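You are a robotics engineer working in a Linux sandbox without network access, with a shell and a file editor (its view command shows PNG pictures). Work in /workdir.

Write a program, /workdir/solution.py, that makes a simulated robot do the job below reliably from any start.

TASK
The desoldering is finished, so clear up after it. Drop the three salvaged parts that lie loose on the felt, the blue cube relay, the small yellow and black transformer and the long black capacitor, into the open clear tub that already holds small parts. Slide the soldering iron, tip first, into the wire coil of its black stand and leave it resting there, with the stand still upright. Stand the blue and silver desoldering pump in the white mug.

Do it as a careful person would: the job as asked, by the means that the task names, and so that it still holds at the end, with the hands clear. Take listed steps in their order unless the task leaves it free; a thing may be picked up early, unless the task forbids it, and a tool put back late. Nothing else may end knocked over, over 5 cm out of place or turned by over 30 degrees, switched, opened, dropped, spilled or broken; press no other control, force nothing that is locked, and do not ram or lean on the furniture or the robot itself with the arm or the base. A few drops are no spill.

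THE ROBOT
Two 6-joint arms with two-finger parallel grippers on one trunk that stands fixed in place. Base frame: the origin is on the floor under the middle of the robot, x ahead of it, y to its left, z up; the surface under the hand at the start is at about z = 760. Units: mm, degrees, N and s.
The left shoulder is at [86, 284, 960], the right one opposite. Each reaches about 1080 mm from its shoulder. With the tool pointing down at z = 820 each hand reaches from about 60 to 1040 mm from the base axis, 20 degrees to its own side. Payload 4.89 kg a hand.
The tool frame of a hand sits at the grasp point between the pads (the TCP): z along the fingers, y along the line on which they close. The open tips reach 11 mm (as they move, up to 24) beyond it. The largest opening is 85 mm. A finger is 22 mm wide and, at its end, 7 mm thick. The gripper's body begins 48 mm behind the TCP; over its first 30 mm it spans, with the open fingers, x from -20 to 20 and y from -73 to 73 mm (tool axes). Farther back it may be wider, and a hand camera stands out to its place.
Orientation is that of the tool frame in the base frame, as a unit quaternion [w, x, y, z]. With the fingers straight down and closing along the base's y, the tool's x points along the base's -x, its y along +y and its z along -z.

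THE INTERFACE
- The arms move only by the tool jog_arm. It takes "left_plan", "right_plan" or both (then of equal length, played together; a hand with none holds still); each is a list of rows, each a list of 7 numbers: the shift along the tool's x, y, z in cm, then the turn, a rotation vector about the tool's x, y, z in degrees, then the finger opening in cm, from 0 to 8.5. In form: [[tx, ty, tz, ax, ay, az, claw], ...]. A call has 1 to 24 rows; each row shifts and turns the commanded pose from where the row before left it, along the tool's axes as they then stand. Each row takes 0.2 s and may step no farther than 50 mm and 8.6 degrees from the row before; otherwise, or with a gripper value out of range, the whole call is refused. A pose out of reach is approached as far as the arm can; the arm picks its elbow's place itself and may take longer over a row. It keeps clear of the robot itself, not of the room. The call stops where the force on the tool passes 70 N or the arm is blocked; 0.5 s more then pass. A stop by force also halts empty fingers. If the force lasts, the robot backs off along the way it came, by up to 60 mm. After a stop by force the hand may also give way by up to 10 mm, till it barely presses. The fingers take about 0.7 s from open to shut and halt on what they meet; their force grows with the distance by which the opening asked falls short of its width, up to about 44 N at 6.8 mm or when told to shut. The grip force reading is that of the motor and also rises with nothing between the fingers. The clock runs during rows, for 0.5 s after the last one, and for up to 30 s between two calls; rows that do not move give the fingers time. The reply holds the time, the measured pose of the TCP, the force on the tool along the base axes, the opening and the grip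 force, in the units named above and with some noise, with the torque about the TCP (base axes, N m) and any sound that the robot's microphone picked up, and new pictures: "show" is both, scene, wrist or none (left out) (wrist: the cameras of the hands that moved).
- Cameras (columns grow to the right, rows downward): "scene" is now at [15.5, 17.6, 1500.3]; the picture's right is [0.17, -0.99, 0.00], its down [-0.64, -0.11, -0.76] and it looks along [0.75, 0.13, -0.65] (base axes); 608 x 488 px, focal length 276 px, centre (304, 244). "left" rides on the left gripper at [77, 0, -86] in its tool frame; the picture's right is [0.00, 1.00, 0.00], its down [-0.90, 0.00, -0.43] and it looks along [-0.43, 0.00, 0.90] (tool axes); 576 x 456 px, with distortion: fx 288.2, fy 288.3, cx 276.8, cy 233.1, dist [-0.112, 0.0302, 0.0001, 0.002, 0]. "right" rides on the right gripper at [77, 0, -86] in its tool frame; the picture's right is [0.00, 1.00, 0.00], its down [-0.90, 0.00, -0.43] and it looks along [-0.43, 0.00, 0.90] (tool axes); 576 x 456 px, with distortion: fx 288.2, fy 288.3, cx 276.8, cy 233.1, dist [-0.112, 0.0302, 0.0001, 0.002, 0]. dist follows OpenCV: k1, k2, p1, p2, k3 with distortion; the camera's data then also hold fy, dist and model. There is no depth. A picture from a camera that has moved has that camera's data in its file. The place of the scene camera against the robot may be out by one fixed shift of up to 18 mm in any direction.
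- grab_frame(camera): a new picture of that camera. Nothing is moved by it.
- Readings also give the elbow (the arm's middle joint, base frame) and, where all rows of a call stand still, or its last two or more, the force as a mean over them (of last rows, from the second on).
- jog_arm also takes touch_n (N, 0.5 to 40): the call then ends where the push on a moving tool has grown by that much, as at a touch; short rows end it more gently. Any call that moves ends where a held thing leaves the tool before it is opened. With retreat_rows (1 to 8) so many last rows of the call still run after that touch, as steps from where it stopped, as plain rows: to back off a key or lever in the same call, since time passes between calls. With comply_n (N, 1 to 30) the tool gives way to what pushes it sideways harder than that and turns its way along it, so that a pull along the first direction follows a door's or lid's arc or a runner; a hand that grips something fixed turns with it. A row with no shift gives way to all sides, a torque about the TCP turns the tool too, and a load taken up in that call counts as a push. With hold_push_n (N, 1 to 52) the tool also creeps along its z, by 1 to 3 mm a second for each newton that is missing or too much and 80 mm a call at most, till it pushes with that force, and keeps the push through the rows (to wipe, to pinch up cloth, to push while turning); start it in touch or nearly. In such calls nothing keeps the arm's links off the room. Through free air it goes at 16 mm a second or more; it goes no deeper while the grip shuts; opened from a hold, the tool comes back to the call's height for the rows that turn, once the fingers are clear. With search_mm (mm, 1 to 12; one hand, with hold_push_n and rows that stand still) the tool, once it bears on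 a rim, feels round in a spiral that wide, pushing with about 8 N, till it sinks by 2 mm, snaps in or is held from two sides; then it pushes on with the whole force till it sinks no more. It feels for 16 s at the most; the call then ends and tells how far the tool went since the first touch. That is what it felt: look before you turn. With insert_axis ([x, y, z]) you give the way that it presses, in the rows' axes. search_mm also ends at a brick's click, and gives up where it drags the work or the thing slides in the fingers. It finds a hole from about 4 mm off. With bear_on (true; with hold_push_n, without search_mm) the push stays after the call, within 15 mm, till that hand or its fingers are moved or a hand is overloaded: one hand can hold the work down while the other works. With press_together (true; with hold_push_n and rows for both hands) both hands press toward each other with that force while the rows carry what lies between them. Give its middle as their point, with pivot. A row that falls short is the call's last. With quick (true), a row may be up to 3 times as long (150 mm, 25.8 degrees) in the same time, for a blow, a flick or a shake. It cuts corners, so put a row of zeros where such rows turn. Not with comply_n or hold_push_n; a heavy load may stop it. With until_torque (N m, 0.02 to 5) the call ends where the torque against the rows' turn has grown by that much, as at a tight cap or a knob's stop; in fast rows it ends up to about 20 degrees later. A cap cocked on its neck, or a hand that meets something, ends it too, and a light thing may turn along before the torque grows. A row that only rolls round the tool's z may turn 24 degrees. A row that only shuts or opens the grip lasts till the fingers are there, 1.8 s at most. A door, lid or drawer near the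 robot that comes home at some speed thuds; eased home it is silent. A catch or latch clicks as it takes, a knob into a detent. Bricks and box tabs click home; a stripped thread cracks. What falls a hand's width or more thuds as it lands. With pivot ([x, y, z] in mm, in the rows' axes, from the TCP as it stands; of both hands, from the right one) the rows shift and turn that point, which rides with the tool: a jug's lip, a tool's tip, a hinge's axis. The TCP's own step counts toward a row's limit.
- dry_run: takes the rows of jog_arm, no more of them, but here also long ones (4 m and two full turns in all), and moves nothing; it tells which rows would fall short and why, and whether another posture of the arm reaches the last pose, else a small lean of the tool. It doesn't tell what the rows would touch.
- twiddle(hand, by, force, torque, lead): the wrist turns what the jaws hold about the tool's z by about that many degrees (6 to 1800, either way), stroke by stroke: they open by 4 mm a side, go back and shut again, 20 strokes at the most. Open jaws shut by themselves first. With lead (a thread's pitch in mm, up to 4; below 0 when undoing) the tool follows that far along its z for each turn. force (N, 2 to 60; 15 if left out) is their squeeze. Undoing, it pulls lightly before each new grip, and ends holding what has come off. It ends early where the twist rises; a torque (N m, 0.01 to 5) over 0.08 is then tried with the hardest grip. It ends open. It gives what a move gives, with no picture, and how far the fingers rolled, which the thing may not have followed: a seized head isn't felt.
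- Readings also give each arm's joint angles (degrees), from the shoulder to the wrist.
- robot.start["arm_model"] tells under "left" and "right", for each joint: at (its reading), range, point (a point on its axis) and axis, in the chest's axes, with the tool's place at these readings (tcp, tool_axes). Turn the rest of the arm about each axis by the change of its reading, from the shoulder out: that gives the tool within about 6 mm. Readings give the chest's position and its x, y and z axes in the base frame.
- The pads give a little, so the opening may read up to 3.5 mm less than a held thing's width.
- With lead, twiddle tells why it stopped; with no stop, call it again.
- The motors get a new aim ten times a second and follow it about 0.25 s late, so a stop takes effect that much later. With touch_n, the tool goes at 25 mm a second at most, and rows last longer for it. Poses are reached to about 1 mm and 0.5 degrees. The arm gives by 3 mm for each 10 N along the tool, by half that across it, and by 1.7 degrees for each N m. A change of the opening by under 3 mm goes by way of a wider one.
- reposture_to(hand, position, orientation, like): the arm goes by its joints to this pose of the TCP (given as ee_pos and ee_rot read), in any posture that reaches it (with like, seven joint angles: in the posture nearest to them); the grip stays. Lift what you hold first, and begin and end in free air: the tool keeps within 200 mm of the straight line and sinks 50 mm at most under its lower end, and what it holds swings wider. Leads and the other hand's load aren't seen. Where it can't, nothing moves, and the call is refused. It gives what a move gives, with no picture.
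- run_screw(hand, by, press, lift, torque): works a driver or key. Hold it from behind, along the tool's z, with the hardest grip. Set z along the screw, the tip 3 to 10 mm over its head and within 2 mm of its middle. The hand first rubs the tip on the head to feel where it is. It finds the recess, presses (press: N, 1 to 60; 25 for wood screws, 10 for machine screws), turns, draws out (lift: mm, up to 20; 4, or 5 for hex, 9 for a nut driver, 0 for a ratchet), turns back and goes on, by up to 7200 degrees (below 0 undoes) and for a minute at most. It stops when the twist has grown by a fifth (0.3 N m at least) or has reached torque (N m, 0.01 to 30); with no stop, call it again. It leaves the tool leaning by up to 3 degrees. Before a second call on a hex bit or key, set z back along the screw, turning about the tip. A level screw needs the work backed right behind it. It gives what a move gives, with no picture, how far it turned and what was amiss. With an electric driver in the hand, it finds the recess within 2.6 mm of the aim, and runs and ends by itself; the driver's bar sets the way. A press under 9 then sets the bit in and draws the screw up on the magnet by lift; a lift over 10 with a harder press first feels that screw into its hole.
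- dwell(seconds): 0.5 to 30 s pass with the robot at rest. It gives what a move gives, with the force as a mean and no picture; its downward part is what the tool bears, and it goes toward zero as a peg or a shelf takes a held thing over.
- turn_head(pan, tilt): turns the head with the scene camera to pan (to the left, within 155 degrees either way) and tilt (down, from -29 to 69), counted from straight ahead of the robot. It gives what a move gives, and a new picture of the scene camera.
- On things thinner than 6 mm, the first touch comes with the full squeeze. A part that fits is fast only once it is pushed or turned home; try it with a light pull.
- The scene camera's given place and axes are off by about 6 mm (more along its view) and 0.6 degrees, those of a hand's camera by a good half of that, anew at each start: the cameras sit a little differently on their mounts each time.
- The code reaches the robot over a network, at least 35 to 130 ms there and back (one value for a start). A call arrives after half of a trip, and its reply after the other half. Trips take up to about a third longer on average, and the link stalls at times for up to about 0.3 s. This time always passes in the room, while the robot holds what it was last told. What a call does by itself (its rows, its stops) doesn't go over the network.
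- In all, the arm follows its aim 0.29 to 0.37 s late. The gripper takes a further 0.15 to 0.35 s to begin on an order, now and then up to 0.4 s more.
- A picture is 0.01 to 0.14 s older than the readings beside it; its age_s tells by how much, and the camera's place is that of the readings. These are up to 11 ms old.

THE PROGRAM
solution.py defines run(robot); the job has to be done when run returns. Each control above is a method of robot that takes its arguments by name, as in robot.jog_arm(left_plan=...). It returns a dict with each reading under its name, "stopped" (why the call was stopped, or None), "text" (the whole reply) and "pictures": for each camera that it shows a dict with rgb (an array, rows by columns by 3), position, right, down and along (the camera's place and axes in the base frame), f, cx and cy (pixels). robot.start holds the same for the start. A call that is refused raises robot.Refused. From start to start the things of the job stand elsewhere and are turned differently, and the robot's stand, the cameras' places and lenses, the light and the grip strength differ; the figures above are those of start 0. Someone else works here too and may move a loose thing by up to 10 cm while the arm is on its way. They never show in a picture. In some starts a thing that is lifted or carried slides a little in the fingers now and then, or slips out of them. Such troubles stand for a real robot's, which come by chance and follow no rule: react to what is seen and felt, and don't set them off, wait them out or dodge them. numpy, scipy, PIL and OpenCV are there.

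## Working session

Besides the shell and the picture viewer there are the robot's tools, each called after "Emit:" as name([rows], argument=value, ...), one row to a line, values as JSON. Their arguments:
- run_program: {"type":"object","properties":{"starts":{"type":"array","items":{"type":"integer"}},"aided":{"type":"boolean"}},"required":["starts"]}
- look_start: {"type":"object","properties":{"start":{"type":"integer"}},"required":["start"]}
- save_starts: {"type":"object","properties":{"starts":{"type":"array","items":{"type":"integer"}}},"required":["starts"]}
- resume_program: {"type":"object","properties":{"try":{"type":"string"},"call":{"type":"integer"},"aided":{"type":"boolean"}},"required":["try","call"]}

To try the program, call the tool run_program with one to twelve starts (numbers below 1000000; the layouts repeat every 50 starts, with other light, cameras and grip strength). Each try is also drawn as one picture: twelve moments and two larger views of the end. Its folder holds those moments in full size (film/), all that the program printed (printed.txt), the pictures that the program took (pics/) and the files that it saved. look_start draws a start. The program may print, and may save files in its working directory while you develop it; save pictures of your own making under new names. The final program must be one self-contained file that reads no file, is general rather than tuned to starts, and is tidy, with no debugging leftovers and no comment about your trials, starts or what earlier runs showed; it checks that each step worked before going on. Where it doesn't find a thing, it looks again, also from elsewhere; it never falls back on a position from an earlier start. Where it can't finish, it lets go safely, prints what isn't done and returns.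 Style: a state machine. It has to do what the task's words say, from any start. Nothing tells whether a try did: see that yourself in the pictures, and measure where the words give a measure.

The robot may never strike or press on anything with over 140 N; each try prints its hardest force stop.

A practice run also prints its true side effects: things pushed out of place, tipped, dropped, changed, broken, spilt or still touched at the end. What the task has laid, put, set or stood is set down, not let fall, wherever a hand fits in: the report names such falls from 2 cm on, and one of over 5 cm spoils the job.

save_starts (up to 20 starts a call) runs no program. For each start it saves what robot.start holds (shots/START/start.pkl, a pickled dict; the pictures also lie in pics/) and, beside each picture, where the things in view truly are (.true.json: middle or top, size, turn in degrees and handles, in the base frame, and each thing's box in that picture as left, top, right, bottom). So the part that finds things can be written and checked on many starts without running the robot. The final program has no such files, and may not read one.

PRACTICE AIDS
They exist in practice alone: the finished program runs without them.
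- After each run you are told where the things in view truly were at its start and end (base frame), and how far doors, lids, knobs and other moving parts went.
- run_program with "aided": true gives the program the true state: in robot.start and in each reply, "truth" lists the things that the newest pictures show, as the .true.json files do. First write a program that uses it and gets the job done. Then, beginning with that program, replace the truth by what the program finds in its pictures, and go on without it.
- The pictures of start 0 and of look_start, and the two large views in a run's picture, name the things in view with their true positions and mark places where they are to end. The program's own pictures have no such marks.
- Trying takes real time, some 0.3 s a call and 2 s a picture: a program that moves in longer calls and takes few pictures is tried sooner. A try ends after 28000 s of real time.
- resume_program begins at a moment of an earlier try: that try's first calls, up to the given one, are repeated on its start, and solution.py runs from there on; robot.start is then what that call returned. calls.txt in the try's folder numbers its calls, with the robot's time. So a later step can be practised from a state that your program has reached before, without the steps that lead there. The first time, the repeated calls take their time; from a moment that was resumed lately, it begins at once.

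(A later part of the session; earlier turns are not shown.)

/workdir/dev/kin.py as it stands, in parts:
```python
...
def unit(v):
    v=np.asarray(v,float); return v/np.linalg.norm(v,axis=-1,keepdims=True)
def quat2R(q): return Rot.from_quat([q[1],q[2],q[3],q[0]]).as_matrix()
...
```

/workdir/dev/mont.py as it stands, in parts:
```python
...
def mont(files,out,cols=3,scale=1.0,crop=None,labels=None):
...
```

View /workdir/view/a.png

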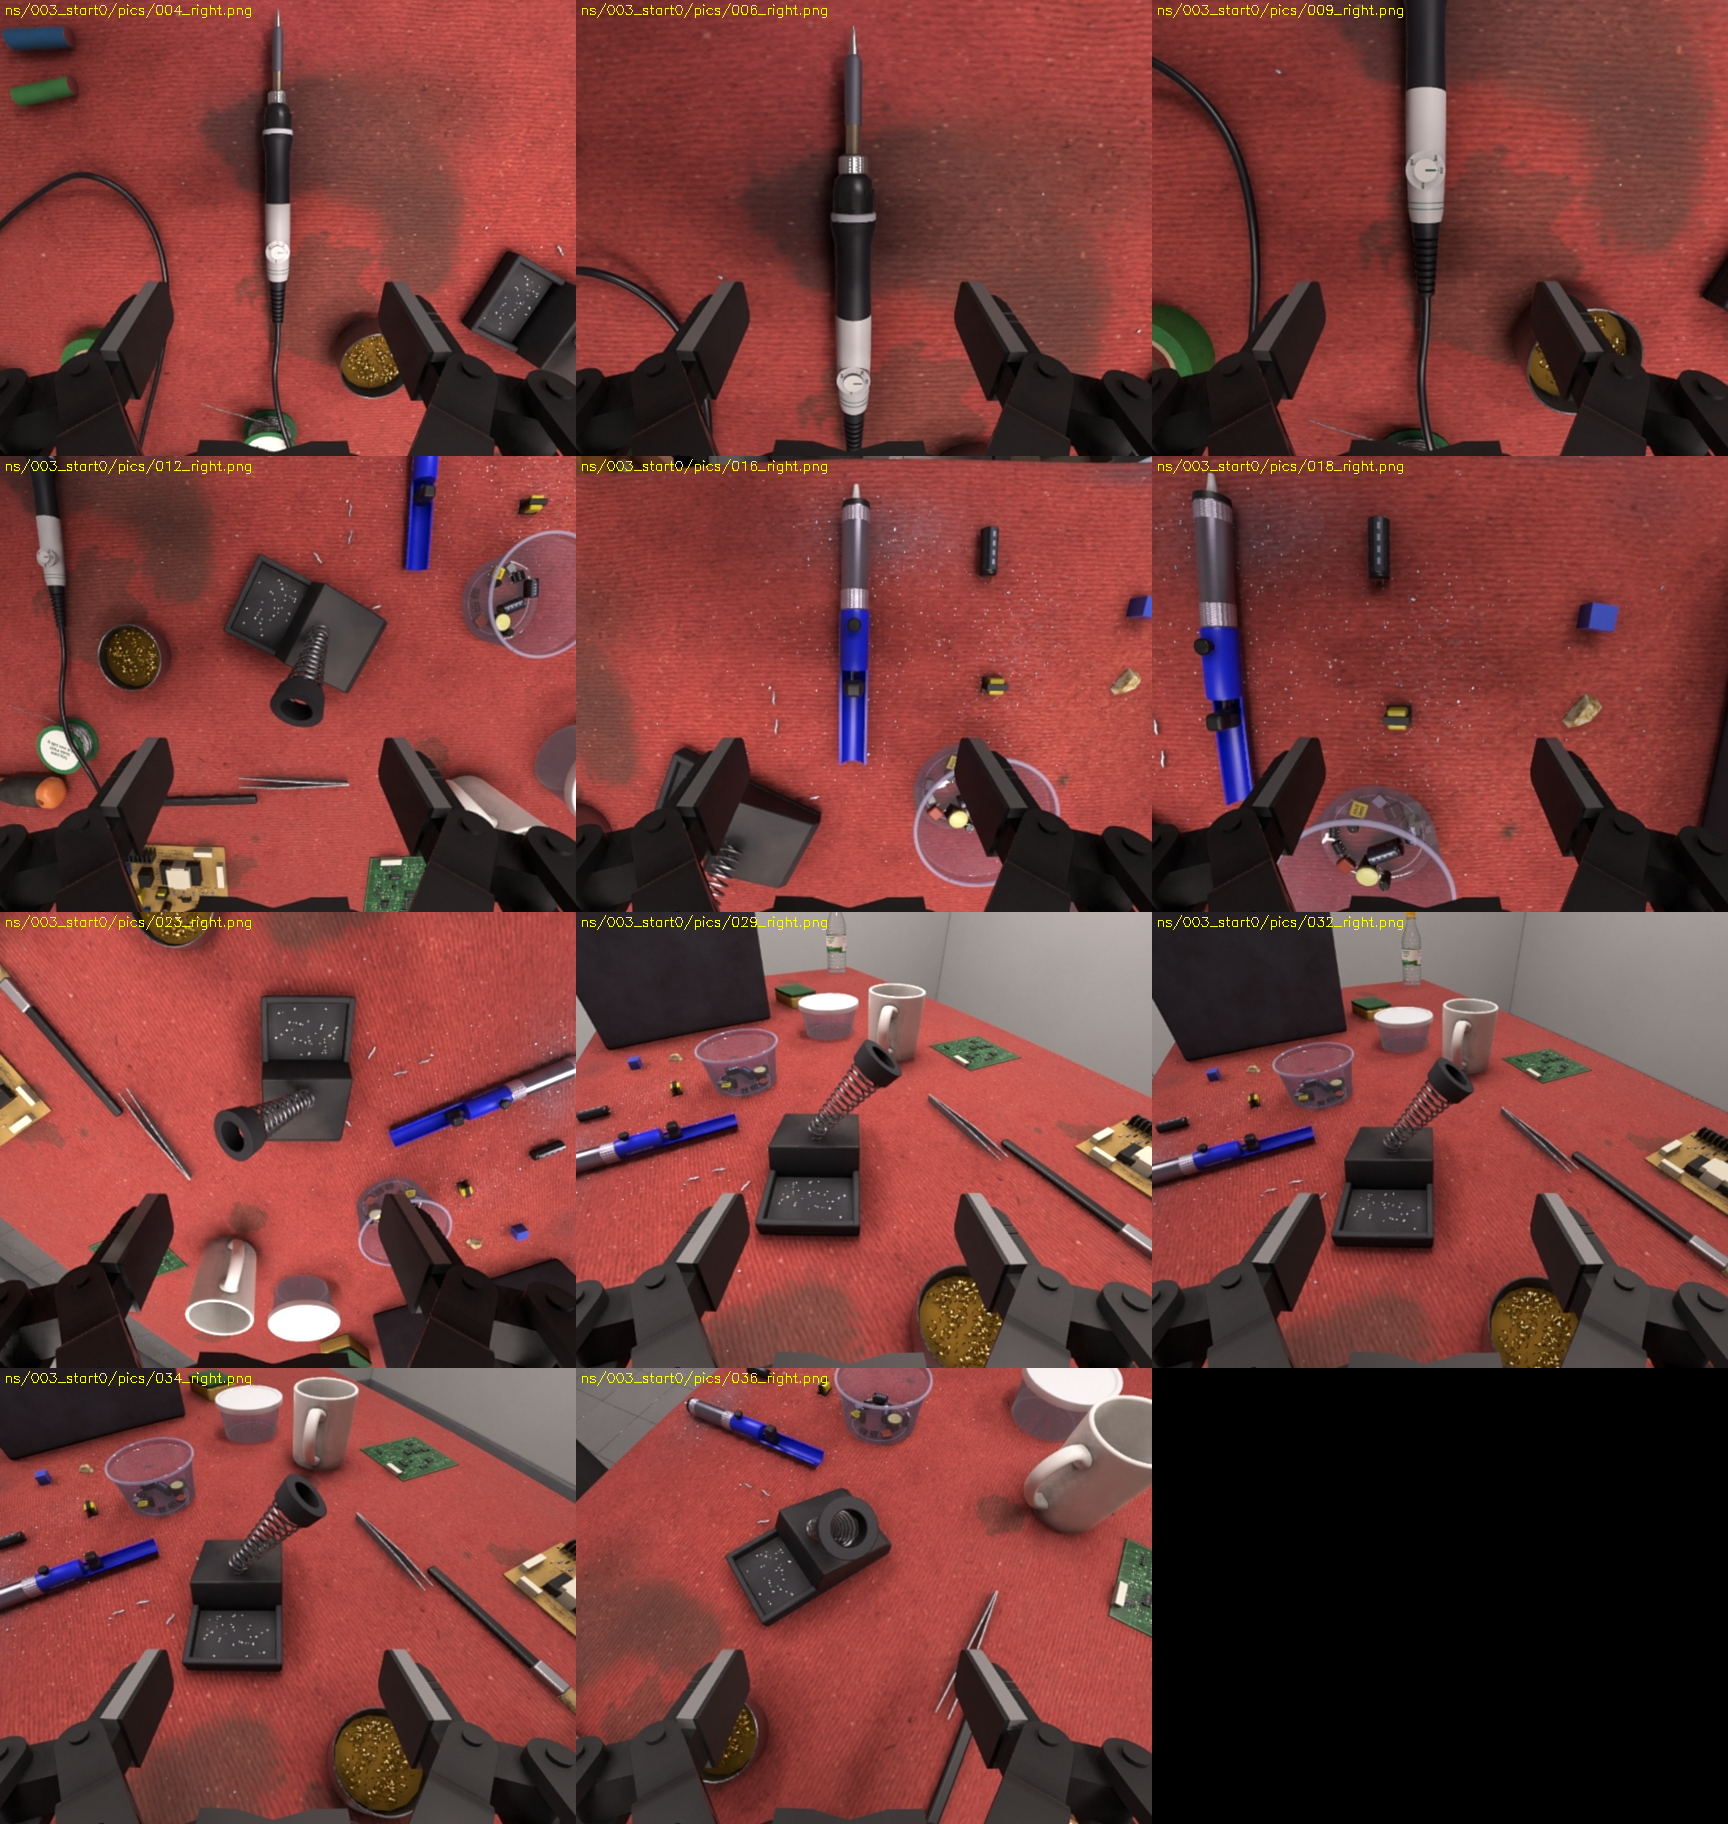

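```bash
cd /workdir; cat > dev/cam.py <<'E'
import numpy as np, cv2
from scipy.spatial.transform import Rotation as Rot
from scipy.optimize import least_squares
from kin import unit
TABLE=760.
class View:
    def __init__(s,pic,name=None,mount=None):
        s.name=name; s.rgb=pic['rgb']; s.h,s.w=s.rgb.shape[:2]
        s.p0=np.array(pic['position'],float)
        u,_,vt=np.linalg.svd(np.column_stack([pic['right'],pic['down'],pic['along']])); s.R0=u@vt
        s.f=np.array([pic['f'],pic.get('fy',pic['f'])]); s.c=np.array([pic['cx'],pic['cy']],float)
        s.k=np.array(pic.get('dist',np.zeros(5)),float)
        s.correct(np.zeros(6) if mount is None else mount)
    def correct(s,m):
        s.p=s.p0+s.R0@m[:3]; s.R=s.R0@Rot.from_rotvec(np.radians(m[3:6])).as_matrix()
    def distort(s,x,y):
        k=s.k; r2=x*x+y*y; g=1+r2*(k[0]+r2*(k[1]+r2*k[4]))
        return x*g+2*k[2]*x*y+k[3]*(r2+2*x*x), y*g+k[2]*(r2+2*y*y)+2*k[3]*x*y
    def project(s,P):
        q=(np.asarray(P,float)-s.p)@s.R; z=np.maximum(q[...,2],1e-3)
        x,y=s.distort(np.clip(q[...,0]/z,-3,3),np.clip(q[...,1]/z,-3,3))
        return np.stack([x,y],-1)*s.f+s.c
    def rays(s,uv):
        t=(np.asarray(uv,float)-s.c)/s.f; x,y=t[...,0].copy(),t[...,1].copy()
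        for _ in range(12):
            a,b=s.distort(x,y); x=x+t[...,0]-a; y=y+t[...,1]-b
        return unit(np.stack([x,y,np.ones_like(x)],-1)@s.R.T)
    def on_plane(s,uv,z):
        d=s.rays(uv); return s.p+d*((z-s.p[2])/d[...,2])[...,None]
    def sample(s,img,P,border=0):
        uv=s.project(P).astype(np.float32)
        return cv2.remap(img,uv[...,0],uv[...,1],cv2.INTER_LINEAR,borderMode=cv2.BORDER_CONSTANT,borderValue=border)
def grid(x0,x1,y0,y1,z,res=1.):
    X,Y=np.meshgrid(np.arange(x0,x1,res),np.arange(y0,y1,res),indexing='ij')
    return np.stack([X,Y,np.full_like(X,z)],-1)
def felt(rgb):
    a=cv2.GaussianBlur(rgb,(0,0),0.8).astype(np.float32)+3
    return (a[...,0]>1.35*a[...,1])&(a[...,0]>1.35*a[...,2])&(a[...,0]>40)
def matches(views,res=1.0,half=20,reach=12):
    G=grid(380,1100,-500,500,TABLE,res); O=[]
    for v in views:
        g=np.log(v.rgb[...,0].astype(np.float32)+v.rgb[...,1]+20)
        o=v.sample(g,G); m=v.sample(cv2.morphologyEx(felt(v.rgb).astype(np.uint8),cv2.MORPH_CLOSE,np.ones((5,5))).astype(np.float32),G)>0.99
        mf=m.astype(np.float32)
        bl=lambda s_:cv2.GaussianBlur(o*mf,(0,0),s_)/(cv2.GaussianBlur(mf,(0,0),s_)+1e-3)
        O.append((((bl(1.2)-bl(5))*mf).astype(np.float32),cv2.blur(mf,(2*half+1,)*2)))
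    out=[]; e=half+reach
    for i in range(len(views)):
        for j in range(i):
            (a,ma),(b,mb)=O[i],O[j]
            for r in range(e,a.shape[0]-e,30):
                for c in range(e,a.shape[1]-e,30):
                    if min(ma[r,c],mb[r,c])<0.98: continue
                    S=cv2.matchTemplate(b[r-e:r+e+1,c-e:c+e+1],a[r-half:r+half+1,c-half:c+half+1],cv2.TM_CCOEFF_NORMED)
                    _,top,_,(x,y)=cv2.minMaxLoc(S)
                    if top<0.5 or min(x,y)<1 or max(x,y)>2*reach-1: continue
                    sub=lambda l,m_,h:0.5*(l-h)/(l-2*m_+h)
                    d=np.array([y-reach+sub(*S[y-1:y+2,x]),x-reach+sub(*S[y,x-1:x+2]),0])*res
                    out.append((i,j,*views[i].project(G[r,c]),*views[j].project(G[r,c]+d),top))
    return np.array(out)
def calibrate(views,M,zsig=2.):
    I,J=M[:,0].astype(int),M[:,1].astype(int)
    def res(x):
        A=np.zeros((len(M),3));Bb=A.copy()
        for k,v in enumerate(views):
            v.correct(x[:6]); A[I==k]=v.on_plane(M[I==k,2:4],TABLE+x[6]); Bb[J==k]=v.on_plane(M[J==k,4:6],TABLE+x[6])
        return np.r_[(A-Bb)[:,:2].ravel()/0.5,x/np.array([3,3,3,.5,.5,.5,zsig])]
    r=least_squares(res,np.zeros(7),loss='cauchy'); e=res(r.x)[:-7]*.5
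    return r.x,np.median(np.abs(e)),np.median(np.abs(res(np.zeros(7))[:-7]*.5)),res(r.x)
E
cat > dev/t1.py <<'E'
import pickle,sys,time
from cam import *; from kin import *
for s in range(5):
    d=pickle.load(open(f'/workdir/shots/{s}/start.pkl','rb'))
    for h in('left','right'):
        R=quat2R(d[h+'_ee_rot']); v=View(d['pictures'][h]); print(s,h,np.round(R.T@(v.p-d[h+'_ee_pos']),1),np.round(R.T@v.R[:,2],3))
P=pickle.load(open('/workdir/runs/003_start0/pics.pkl','rb'))
V=[View(p['pic']) for p in P if p['h']=='right']
t=time.time()
for it in range(2):
    M=matches(V); print(len(M),time.time()-t,np.percentile(M[:,6],[10,50,90]))
    print(calibrate(V,M,20)[:3],time.time()-t)
for sub in ([0,1,2,3,4,5],[3,6,10],[0,3,6,9]):
    W=[V[i] for i in sub]; M=matches(W); print(sub,len(M),calibrate(W,M)[:3])
E
cd dev; python3 t1.py
```

```text
0 left [ 77.4  -0.9 -84.6] [-0.43   0.002  0.903]
0 right [ 76.8   1.1 -86.6] [-0.431 -0.     0.902]
1 left [ 76.5   0.6 -85. ] [-0.43   0.001  0.903]
1 right [ 77.2  -0.5 -86.5] [-0.43   0.002  0.903]
2 left [ 75.9   0.2 -84.8] [-0.43  -0.001  0.903]
2 right [ 77.   -0.7 -86.7] [-0.429 -0.001  0.903]
3 left [ 77.3   0.9 -84.5] [-0.431 -0.001  0.902]
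3 right [ 76.   -0.4 -86.5] [-0.431 -0.001  0.902]
4 left [ 77.3   0.2 -85.1] [-0.429 -0.001  0.903]
4 right [ 76.6   0.  -86.4] [-0.43  -0.001  0.903]
1832 13.653320550918579 [0.67818125 0.8847875  0.95671967]
(array([ 1.362401  ,  0.79063778,  5.64927125, -0.00986705, -0.23361139,
        0.01889681,  1.17770924]), np.float64(0.21536136716655108), np.float64(1.942108571523832)) 15.109378814697266
1764 26.242615222930908 [0.67863634 0.87927699 0.95879571]
(array([ 1.34309501,  0.76296732,  5.6560907 , -0.01304723, -0.23109883,
        0.01537295,  1.2048172 ]), np.float64(0.20732257582034208), np.float64(1.9682903219825647)) 27.892223596572876
[0, 1, 2, 3, 4, 5] 213 (array([-0.07278477, -1.80860772,  1.64928254,  0.04562309, -0.3375341 ,
        0.02600252,  4.55142118]), np.float64(0.15991003408878868), np.float64(2.5112799431762483))
[3, 6, 10] 237 (array([ 1.38572398,  0.76850585,  7.60754119,  0.03680038, -0.21560739,
        0.11646216,  0.64113814]), np.float64(0.12189758879350165), np.float64(1.1844430107868078))
[0, 3, 6, 9] 256 (array([ 1.36646288,  0.9759823 ,  6.06591572,  0.00923213, -0.23583727,
        0.0817105 ,  0.65060056]), np.float64(0.14998282121871398), np.float64(2.4457556676584886))
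```

```bash
cd /workdir/dev; cat > t2.py <<'E'
import pickle,sys,time
from cam import *; from kin import *; from mont import mont
P=[p for p in pickle.load(open('/workdir/runs/003_start0/pics.pkl','rb')) if p['h']=='right']
m=np.array([1.34,0.76,5.66,-0.013,-0.231,0.015])
for p in P:
    v=View(p['pic']); pp,R=p['pose']; print(p['tag'],np.round(R.T@(v.p-pp),1),np.round(R.T@v.R[:,2],3),np.round(R.T@v.R[:,0],3))
V=[View(p['pic'],mount=m) for p in P]
ims=[]
for i in (3,6,7,9,10):
    c=V[i].project([780,5,845]).astype(int); x0,y0=c-[75,75]
    im=cv2.resize(V[i].rgb[max(y0,0):y0+150,x0:x0+150,::-1],None,fx=4,fy=4,interpolation=cv2.INTER_CUBIC)
    im=(255*(im/255.)**0.6).astype(np.uint8)
    for k in range(0,150,10):
        cv2.line(im,(k*4+2,0),(k*4+2,6),(0,255,255)); cv2.line(im,(0,k*4+2),(6,k*4+2),(0,255,255))
    ims.append(im); print(i,x0,y0)
mont(ims,'../view/a.png',3)
E
python3 t2.py
```

```text
iron [ 76.8   0.8 -86.6] [-0.43  -0.001  0.903] [-0.001  1.     0.001]
irontip [ 76.9   0.8 -87. ] [-0.43   0.     0.903] [0.001 1.    0.   ]
ironrear [ 76.7   0.8 -86.4] [-0.432 -0.     0.902] [-0.  1.  0.]
standtop [ 76.5   0.6 -86.4] [-0.43   0.002  0.903] [ 0.     1.    -0.002]
pump [ 76.7   0.5 -86.4] [-0.43   0.003  0.903] [ 0.001  1.    -0.002]
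parts [ 76.8   0.4 -86.8] [-0.43   0.002  0.903] [ 0.001  1.    -0.002]
standside70 [ 76.1   0.1 -86.5] [-0.433  0.001  0.901] [ 0.002  1.    -0.   ]
standside30 [ 77.3  -0.4 -85.3] [-0.429  0.001  0.903] [-0.001  1.    -0.001]
standside10 [ 77.3  -0.1 -85.6] [-0.429 -0.001  0.903] [-0.     1.     0.001]
standside45 [ 77.7  -0.2 -85.9] [-0.431  0.001  0.903] [-0.001  1.    -0.002]
mouth [ 77.    0.6 -85.9] [-0.429 -0.001  0.903] [-0.001  1.     0.   ]
3 224 154
6 178 131
7 213 99
9 212 80
10 186 93
```

View /workdir/view/a.png

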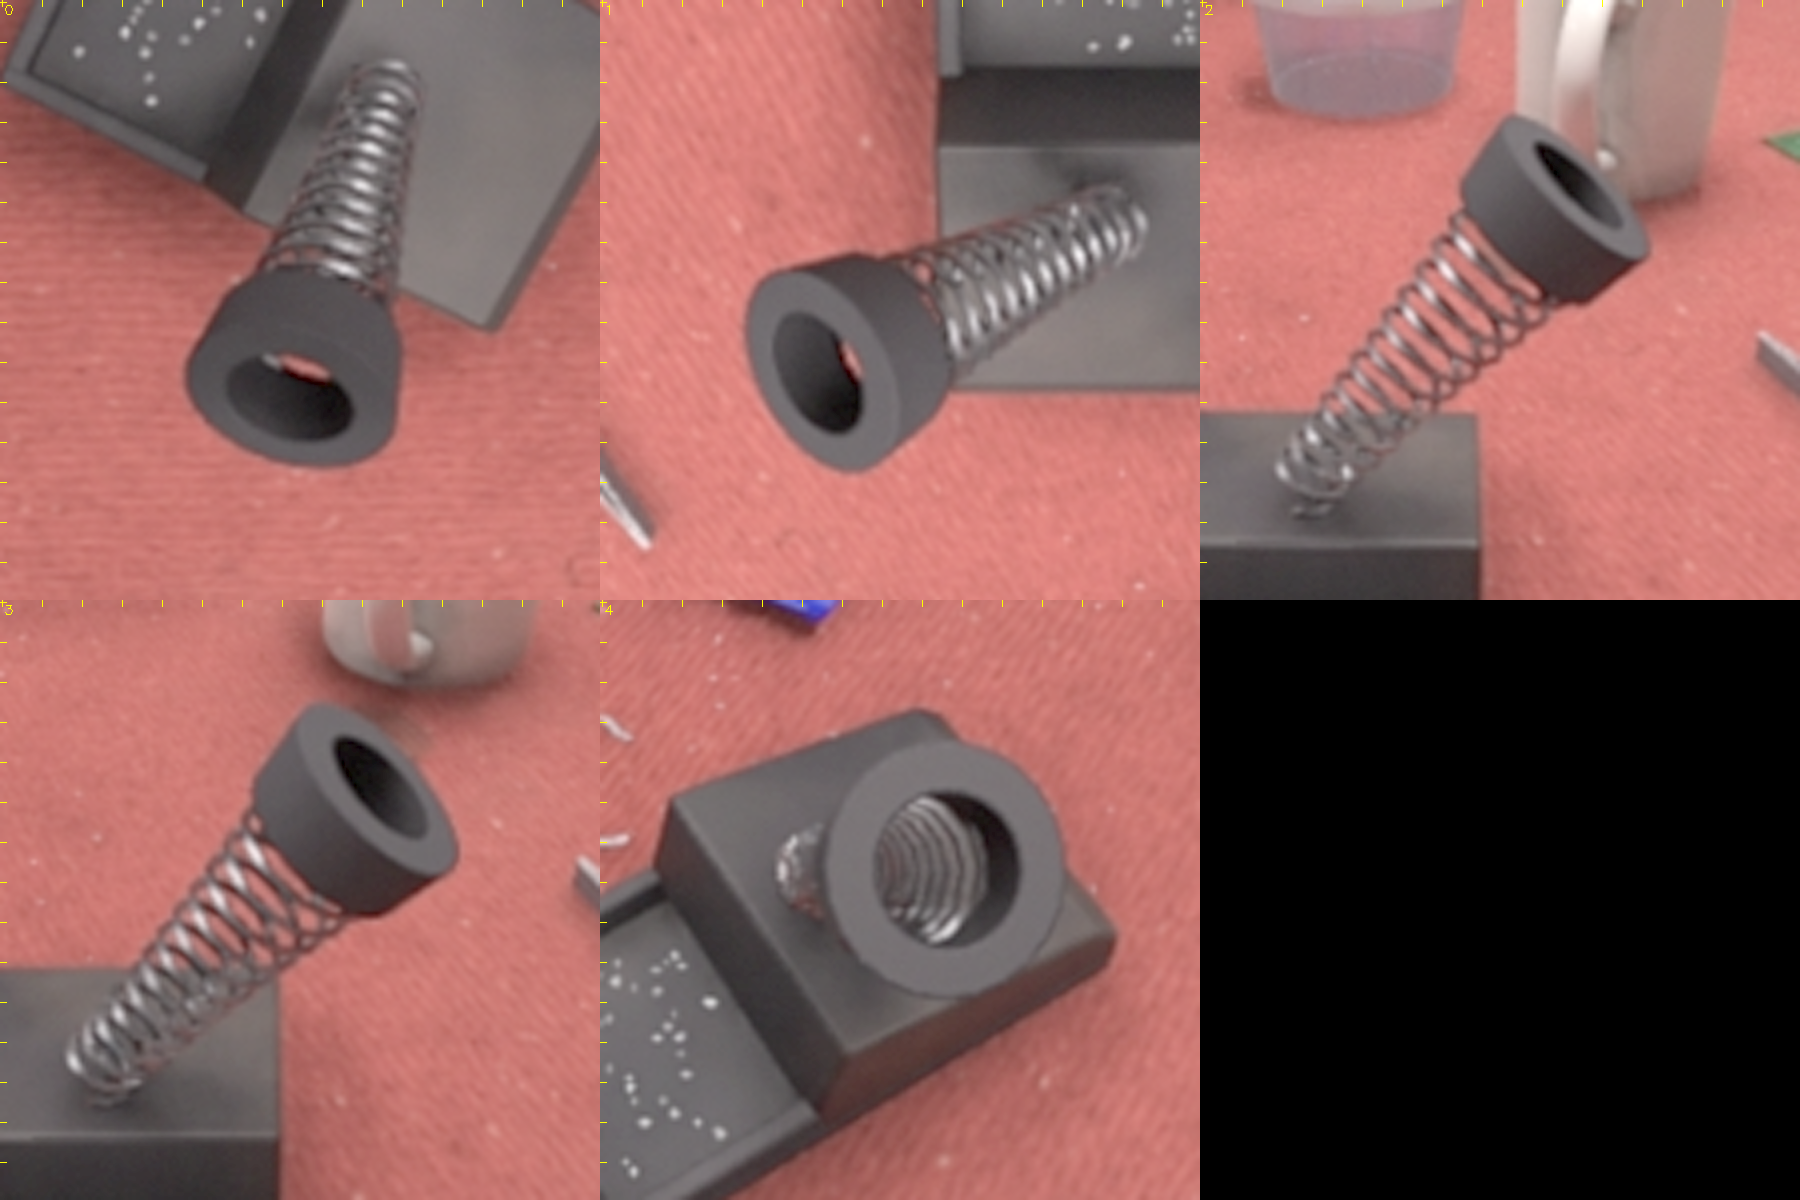

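```bash
cd /workdir/dev; cat > t3.py <<'E'
import pickle,sys,time
from cam import *; from kin import *; from mont import mont
P=[p for p in pickle.load(open('/workdir/runs/003_start0/pics.pkl','rb')) if p['h']=='right']
m=np.array([1.34,0.76,5.66,-0.013,-0.231,0.015])
V=[View(p['pic'],mount=m) for p in P]
O={3:(224,154),6:(178,131),7:(213,99),9:(212,80),10:(186,93)}
px=lambda i,X,Y:np.array(O[i])+(np.array([X,Y])-1.5)/4
def tri(obs):
    A=np.zeros((3,3));b=np.zeros(3)
    for i,uv in obs.items():
        d=V[i].rays(uv);N=np.eye(3)-np.outer(d,d);A+=N;b+=N@V[i].p
    X=np.linalg.solve(A,b); return X,[round(float(np.linalg.norm(V[i].project(X)-uv)),1) for i,uv in obs.items()]
T=lambda d:tri({i:px(i,*u) for i,u in d.items()})
Rs=Rot.from_euler('z',-117,degrees=True).as_matrix(); c=np.array([749,8,760.])
loc=lambda X:np.round(Rs.T@(X-c),1)
M,e=T({3:(290,397),6:(217,372),7:(379,185),9:(380,187),10:(347,268)});print('mouth',M,loc(M),e)
B,e=T({3:(385,90),6:(518,222),7:(115,478),9:(105,468),10:(210,270)});print('bottom',B,loc(B),e)
d=unit(M-B);print(d,np.linalg.norm(M-B),np.degrees(np.arcsin(d[2])),np.degrees(np.arctan2(d[1],d[0])))
for n,o in dict(topfr={3:(243,210),6:(338,147),7:(279,545),9:(279,535),10:(250,452)},topbr={3:(492,328),7:(277,415),9:(278,370),10:(515,333)}).items():
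    X,e=T(o);print(n,loc(X),e)
# overlays
def circ(c,n,r):
    a=unit(np.cross(n,[0,0,1.]));b=np.cross(n,a);t=np.linspace(0,2*np.pi,48)[:,None];return c+r*(a*np.cos(t)+b*np.sin(t))
ims=[]
def box(x0,x1,y0,y1,z0,z1,ins=0):
    L=[]
    for z,k in((z0,0),(z1,ins)): L.append(np.array([[x0+k,y0+k,z],[x1-k,y0+k,z],[x1-k,y1-k,z],[x0+k,y1-k,z],[x0+k,y0+k,z]])@Rs.T+c)
    return L
for i in (3,6,7,9,10):
    cc=V[i].project([760,5,815]).astype(int); x0,y0=cc-[100,110]
    im=cv2.resize(V[i].rgb[y0:y0+220,x0:x0+200,::-1],None,fx=3,fy=3,interpolation=cv2.INTER_CUBIC)
    im=(255*(im/255.)**0.6).astype(np.uint8)
    for L in [circ(M,d,17.5),circ(M,d,10.5),circ(M-16*d,d,15.5),circ(B,d,7.5),circ(M-18*d,d,12.5)]+box(-67,67,-52,23,0,14)+box(-67,-2,-52,23,0,33,1):
        uv=(V[i].project(L)-[x0,y0])*3+1
        cv2.polylines(im,[np.round(uv*8).astype(np.int32)],False,(0,255,0),1,cv2.LINE_AA,3)
    ims.append(im)
mont(ims,'../view/a.png',3)
E
python3 t3.py
```

```text
mouth [7.91185971e+02 6.58549950e-01 8.68631862e+02] [-12.6  40.9 108.6] [1.1, 0.5, 0.5, 0.4, 0.4]
bottom [743.56347089  24.44093688 801.39581565] [-12.2 -12.3  41.4] [1.0, 1.5, 2.1, 1.3, 0.9]
[ 0.55532184 -0.27732435  0.78403371] 85.75657630008314 51.631396304744996 -26.53726385932268
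topfr [ 2.  24.6 35.4] [0.8, 0.1, 0.2, 0.8, 0.1]
topbr [-66.1  24.8  18.3] [1.2, 0.6, 0.6, 0.3]
```

View /workdir/view/a.png

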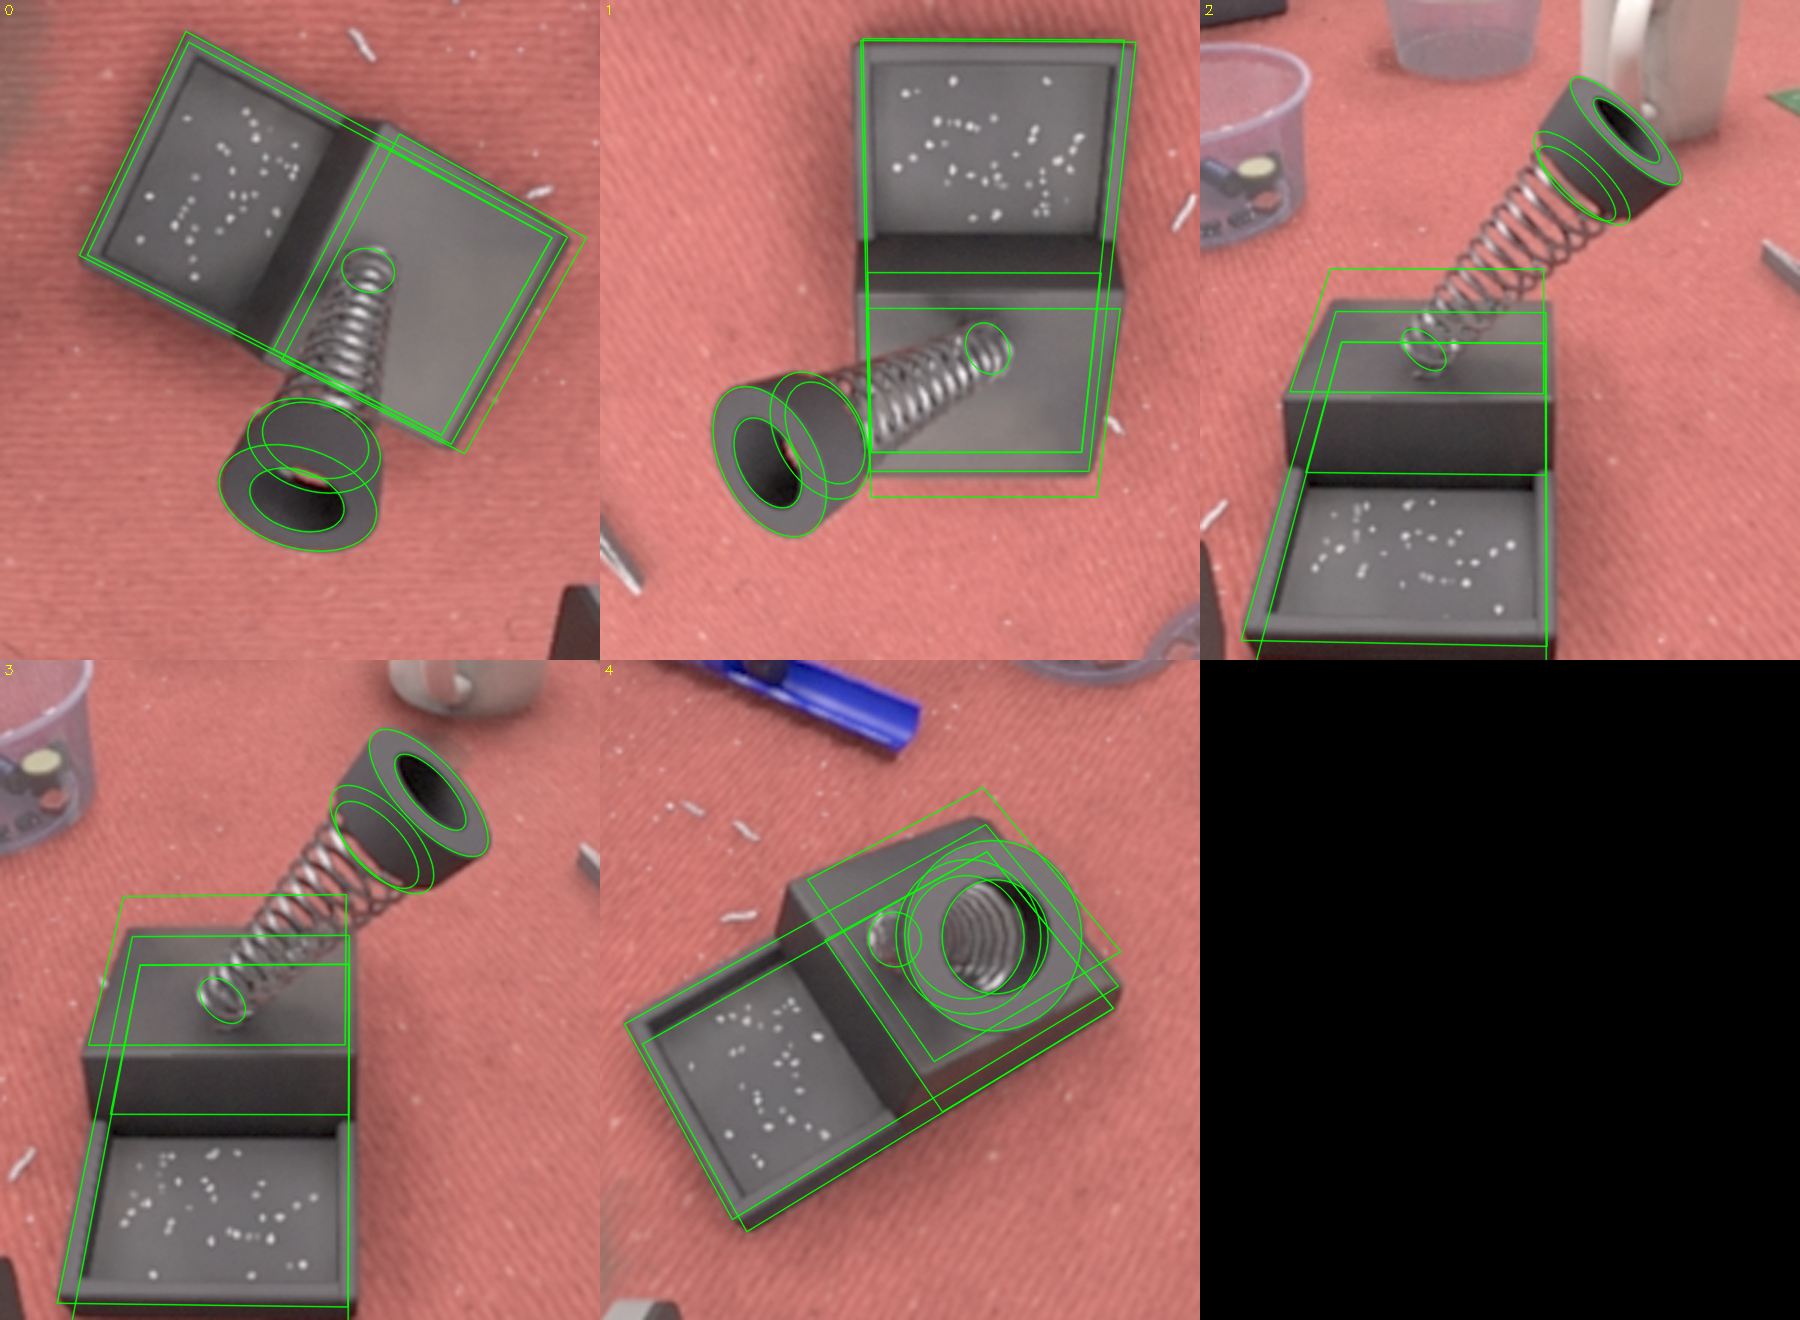

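```bash
cd /workdir/dev; cat > t4.py <<'E'
import pickle,sys,time
from cam import *; from kin import *; from mont import mont
P=[p for p in pickle.load(open('/workdir/runs/003_start0/pics.pkl','rb')) if p['h']=='right']
m=np.array([1.34,0.76,5.66,-0.013,-0.231,0.015])
V=[View(p['pic'],mount=m) for p in P]
rows=[]
def strip(v,x0,y0,z,L=260):
    G=grid(x0,x0+L,y0-18,y0+18,z,1/6.).transpose(1,0,2)
    im=v.sample(v.rgb[...,::-1].copy(),G); im=(255*(im/255.)**0.7).astype(np.uint8)
    for k in range(0,L,10):
        cv2.line(im,(k*6,0),(k*6,10),(0,255,255)); cv2.putText(im,str(x0+k),(k*6+2,22),0,0.35,(0,255,255))
    for k in range(-15,16,5): cv2.line(im,(0,(k+18)*6),(10,(k+18)*6),(0,255,255))
    rows.append(im)
strip(V[0],480,-232,772);strip(V[1],480,-232,772);strip(V[2],480,-232,772)
strip(V[4],460,121,771);strip(V[5],460,121,771)
ims=[]
for c in([620,230,768],[558,350,767],[520,220,766],[618,350,764]):
    u=V[5].project(c).astype(int); ims.append(cv2.resize(V[5].rgb[u[1]-43:u[1]+43,u[0]-43:u[0]+43,::-1],(390,390),interpolation=cv2.INTER_CUBIC))
rows.append(np.hstack(ims))
cv2.imwrite('../view/a.png',np.vstack(rows))
E
python3 t4.py
```

```text
(no output)
```

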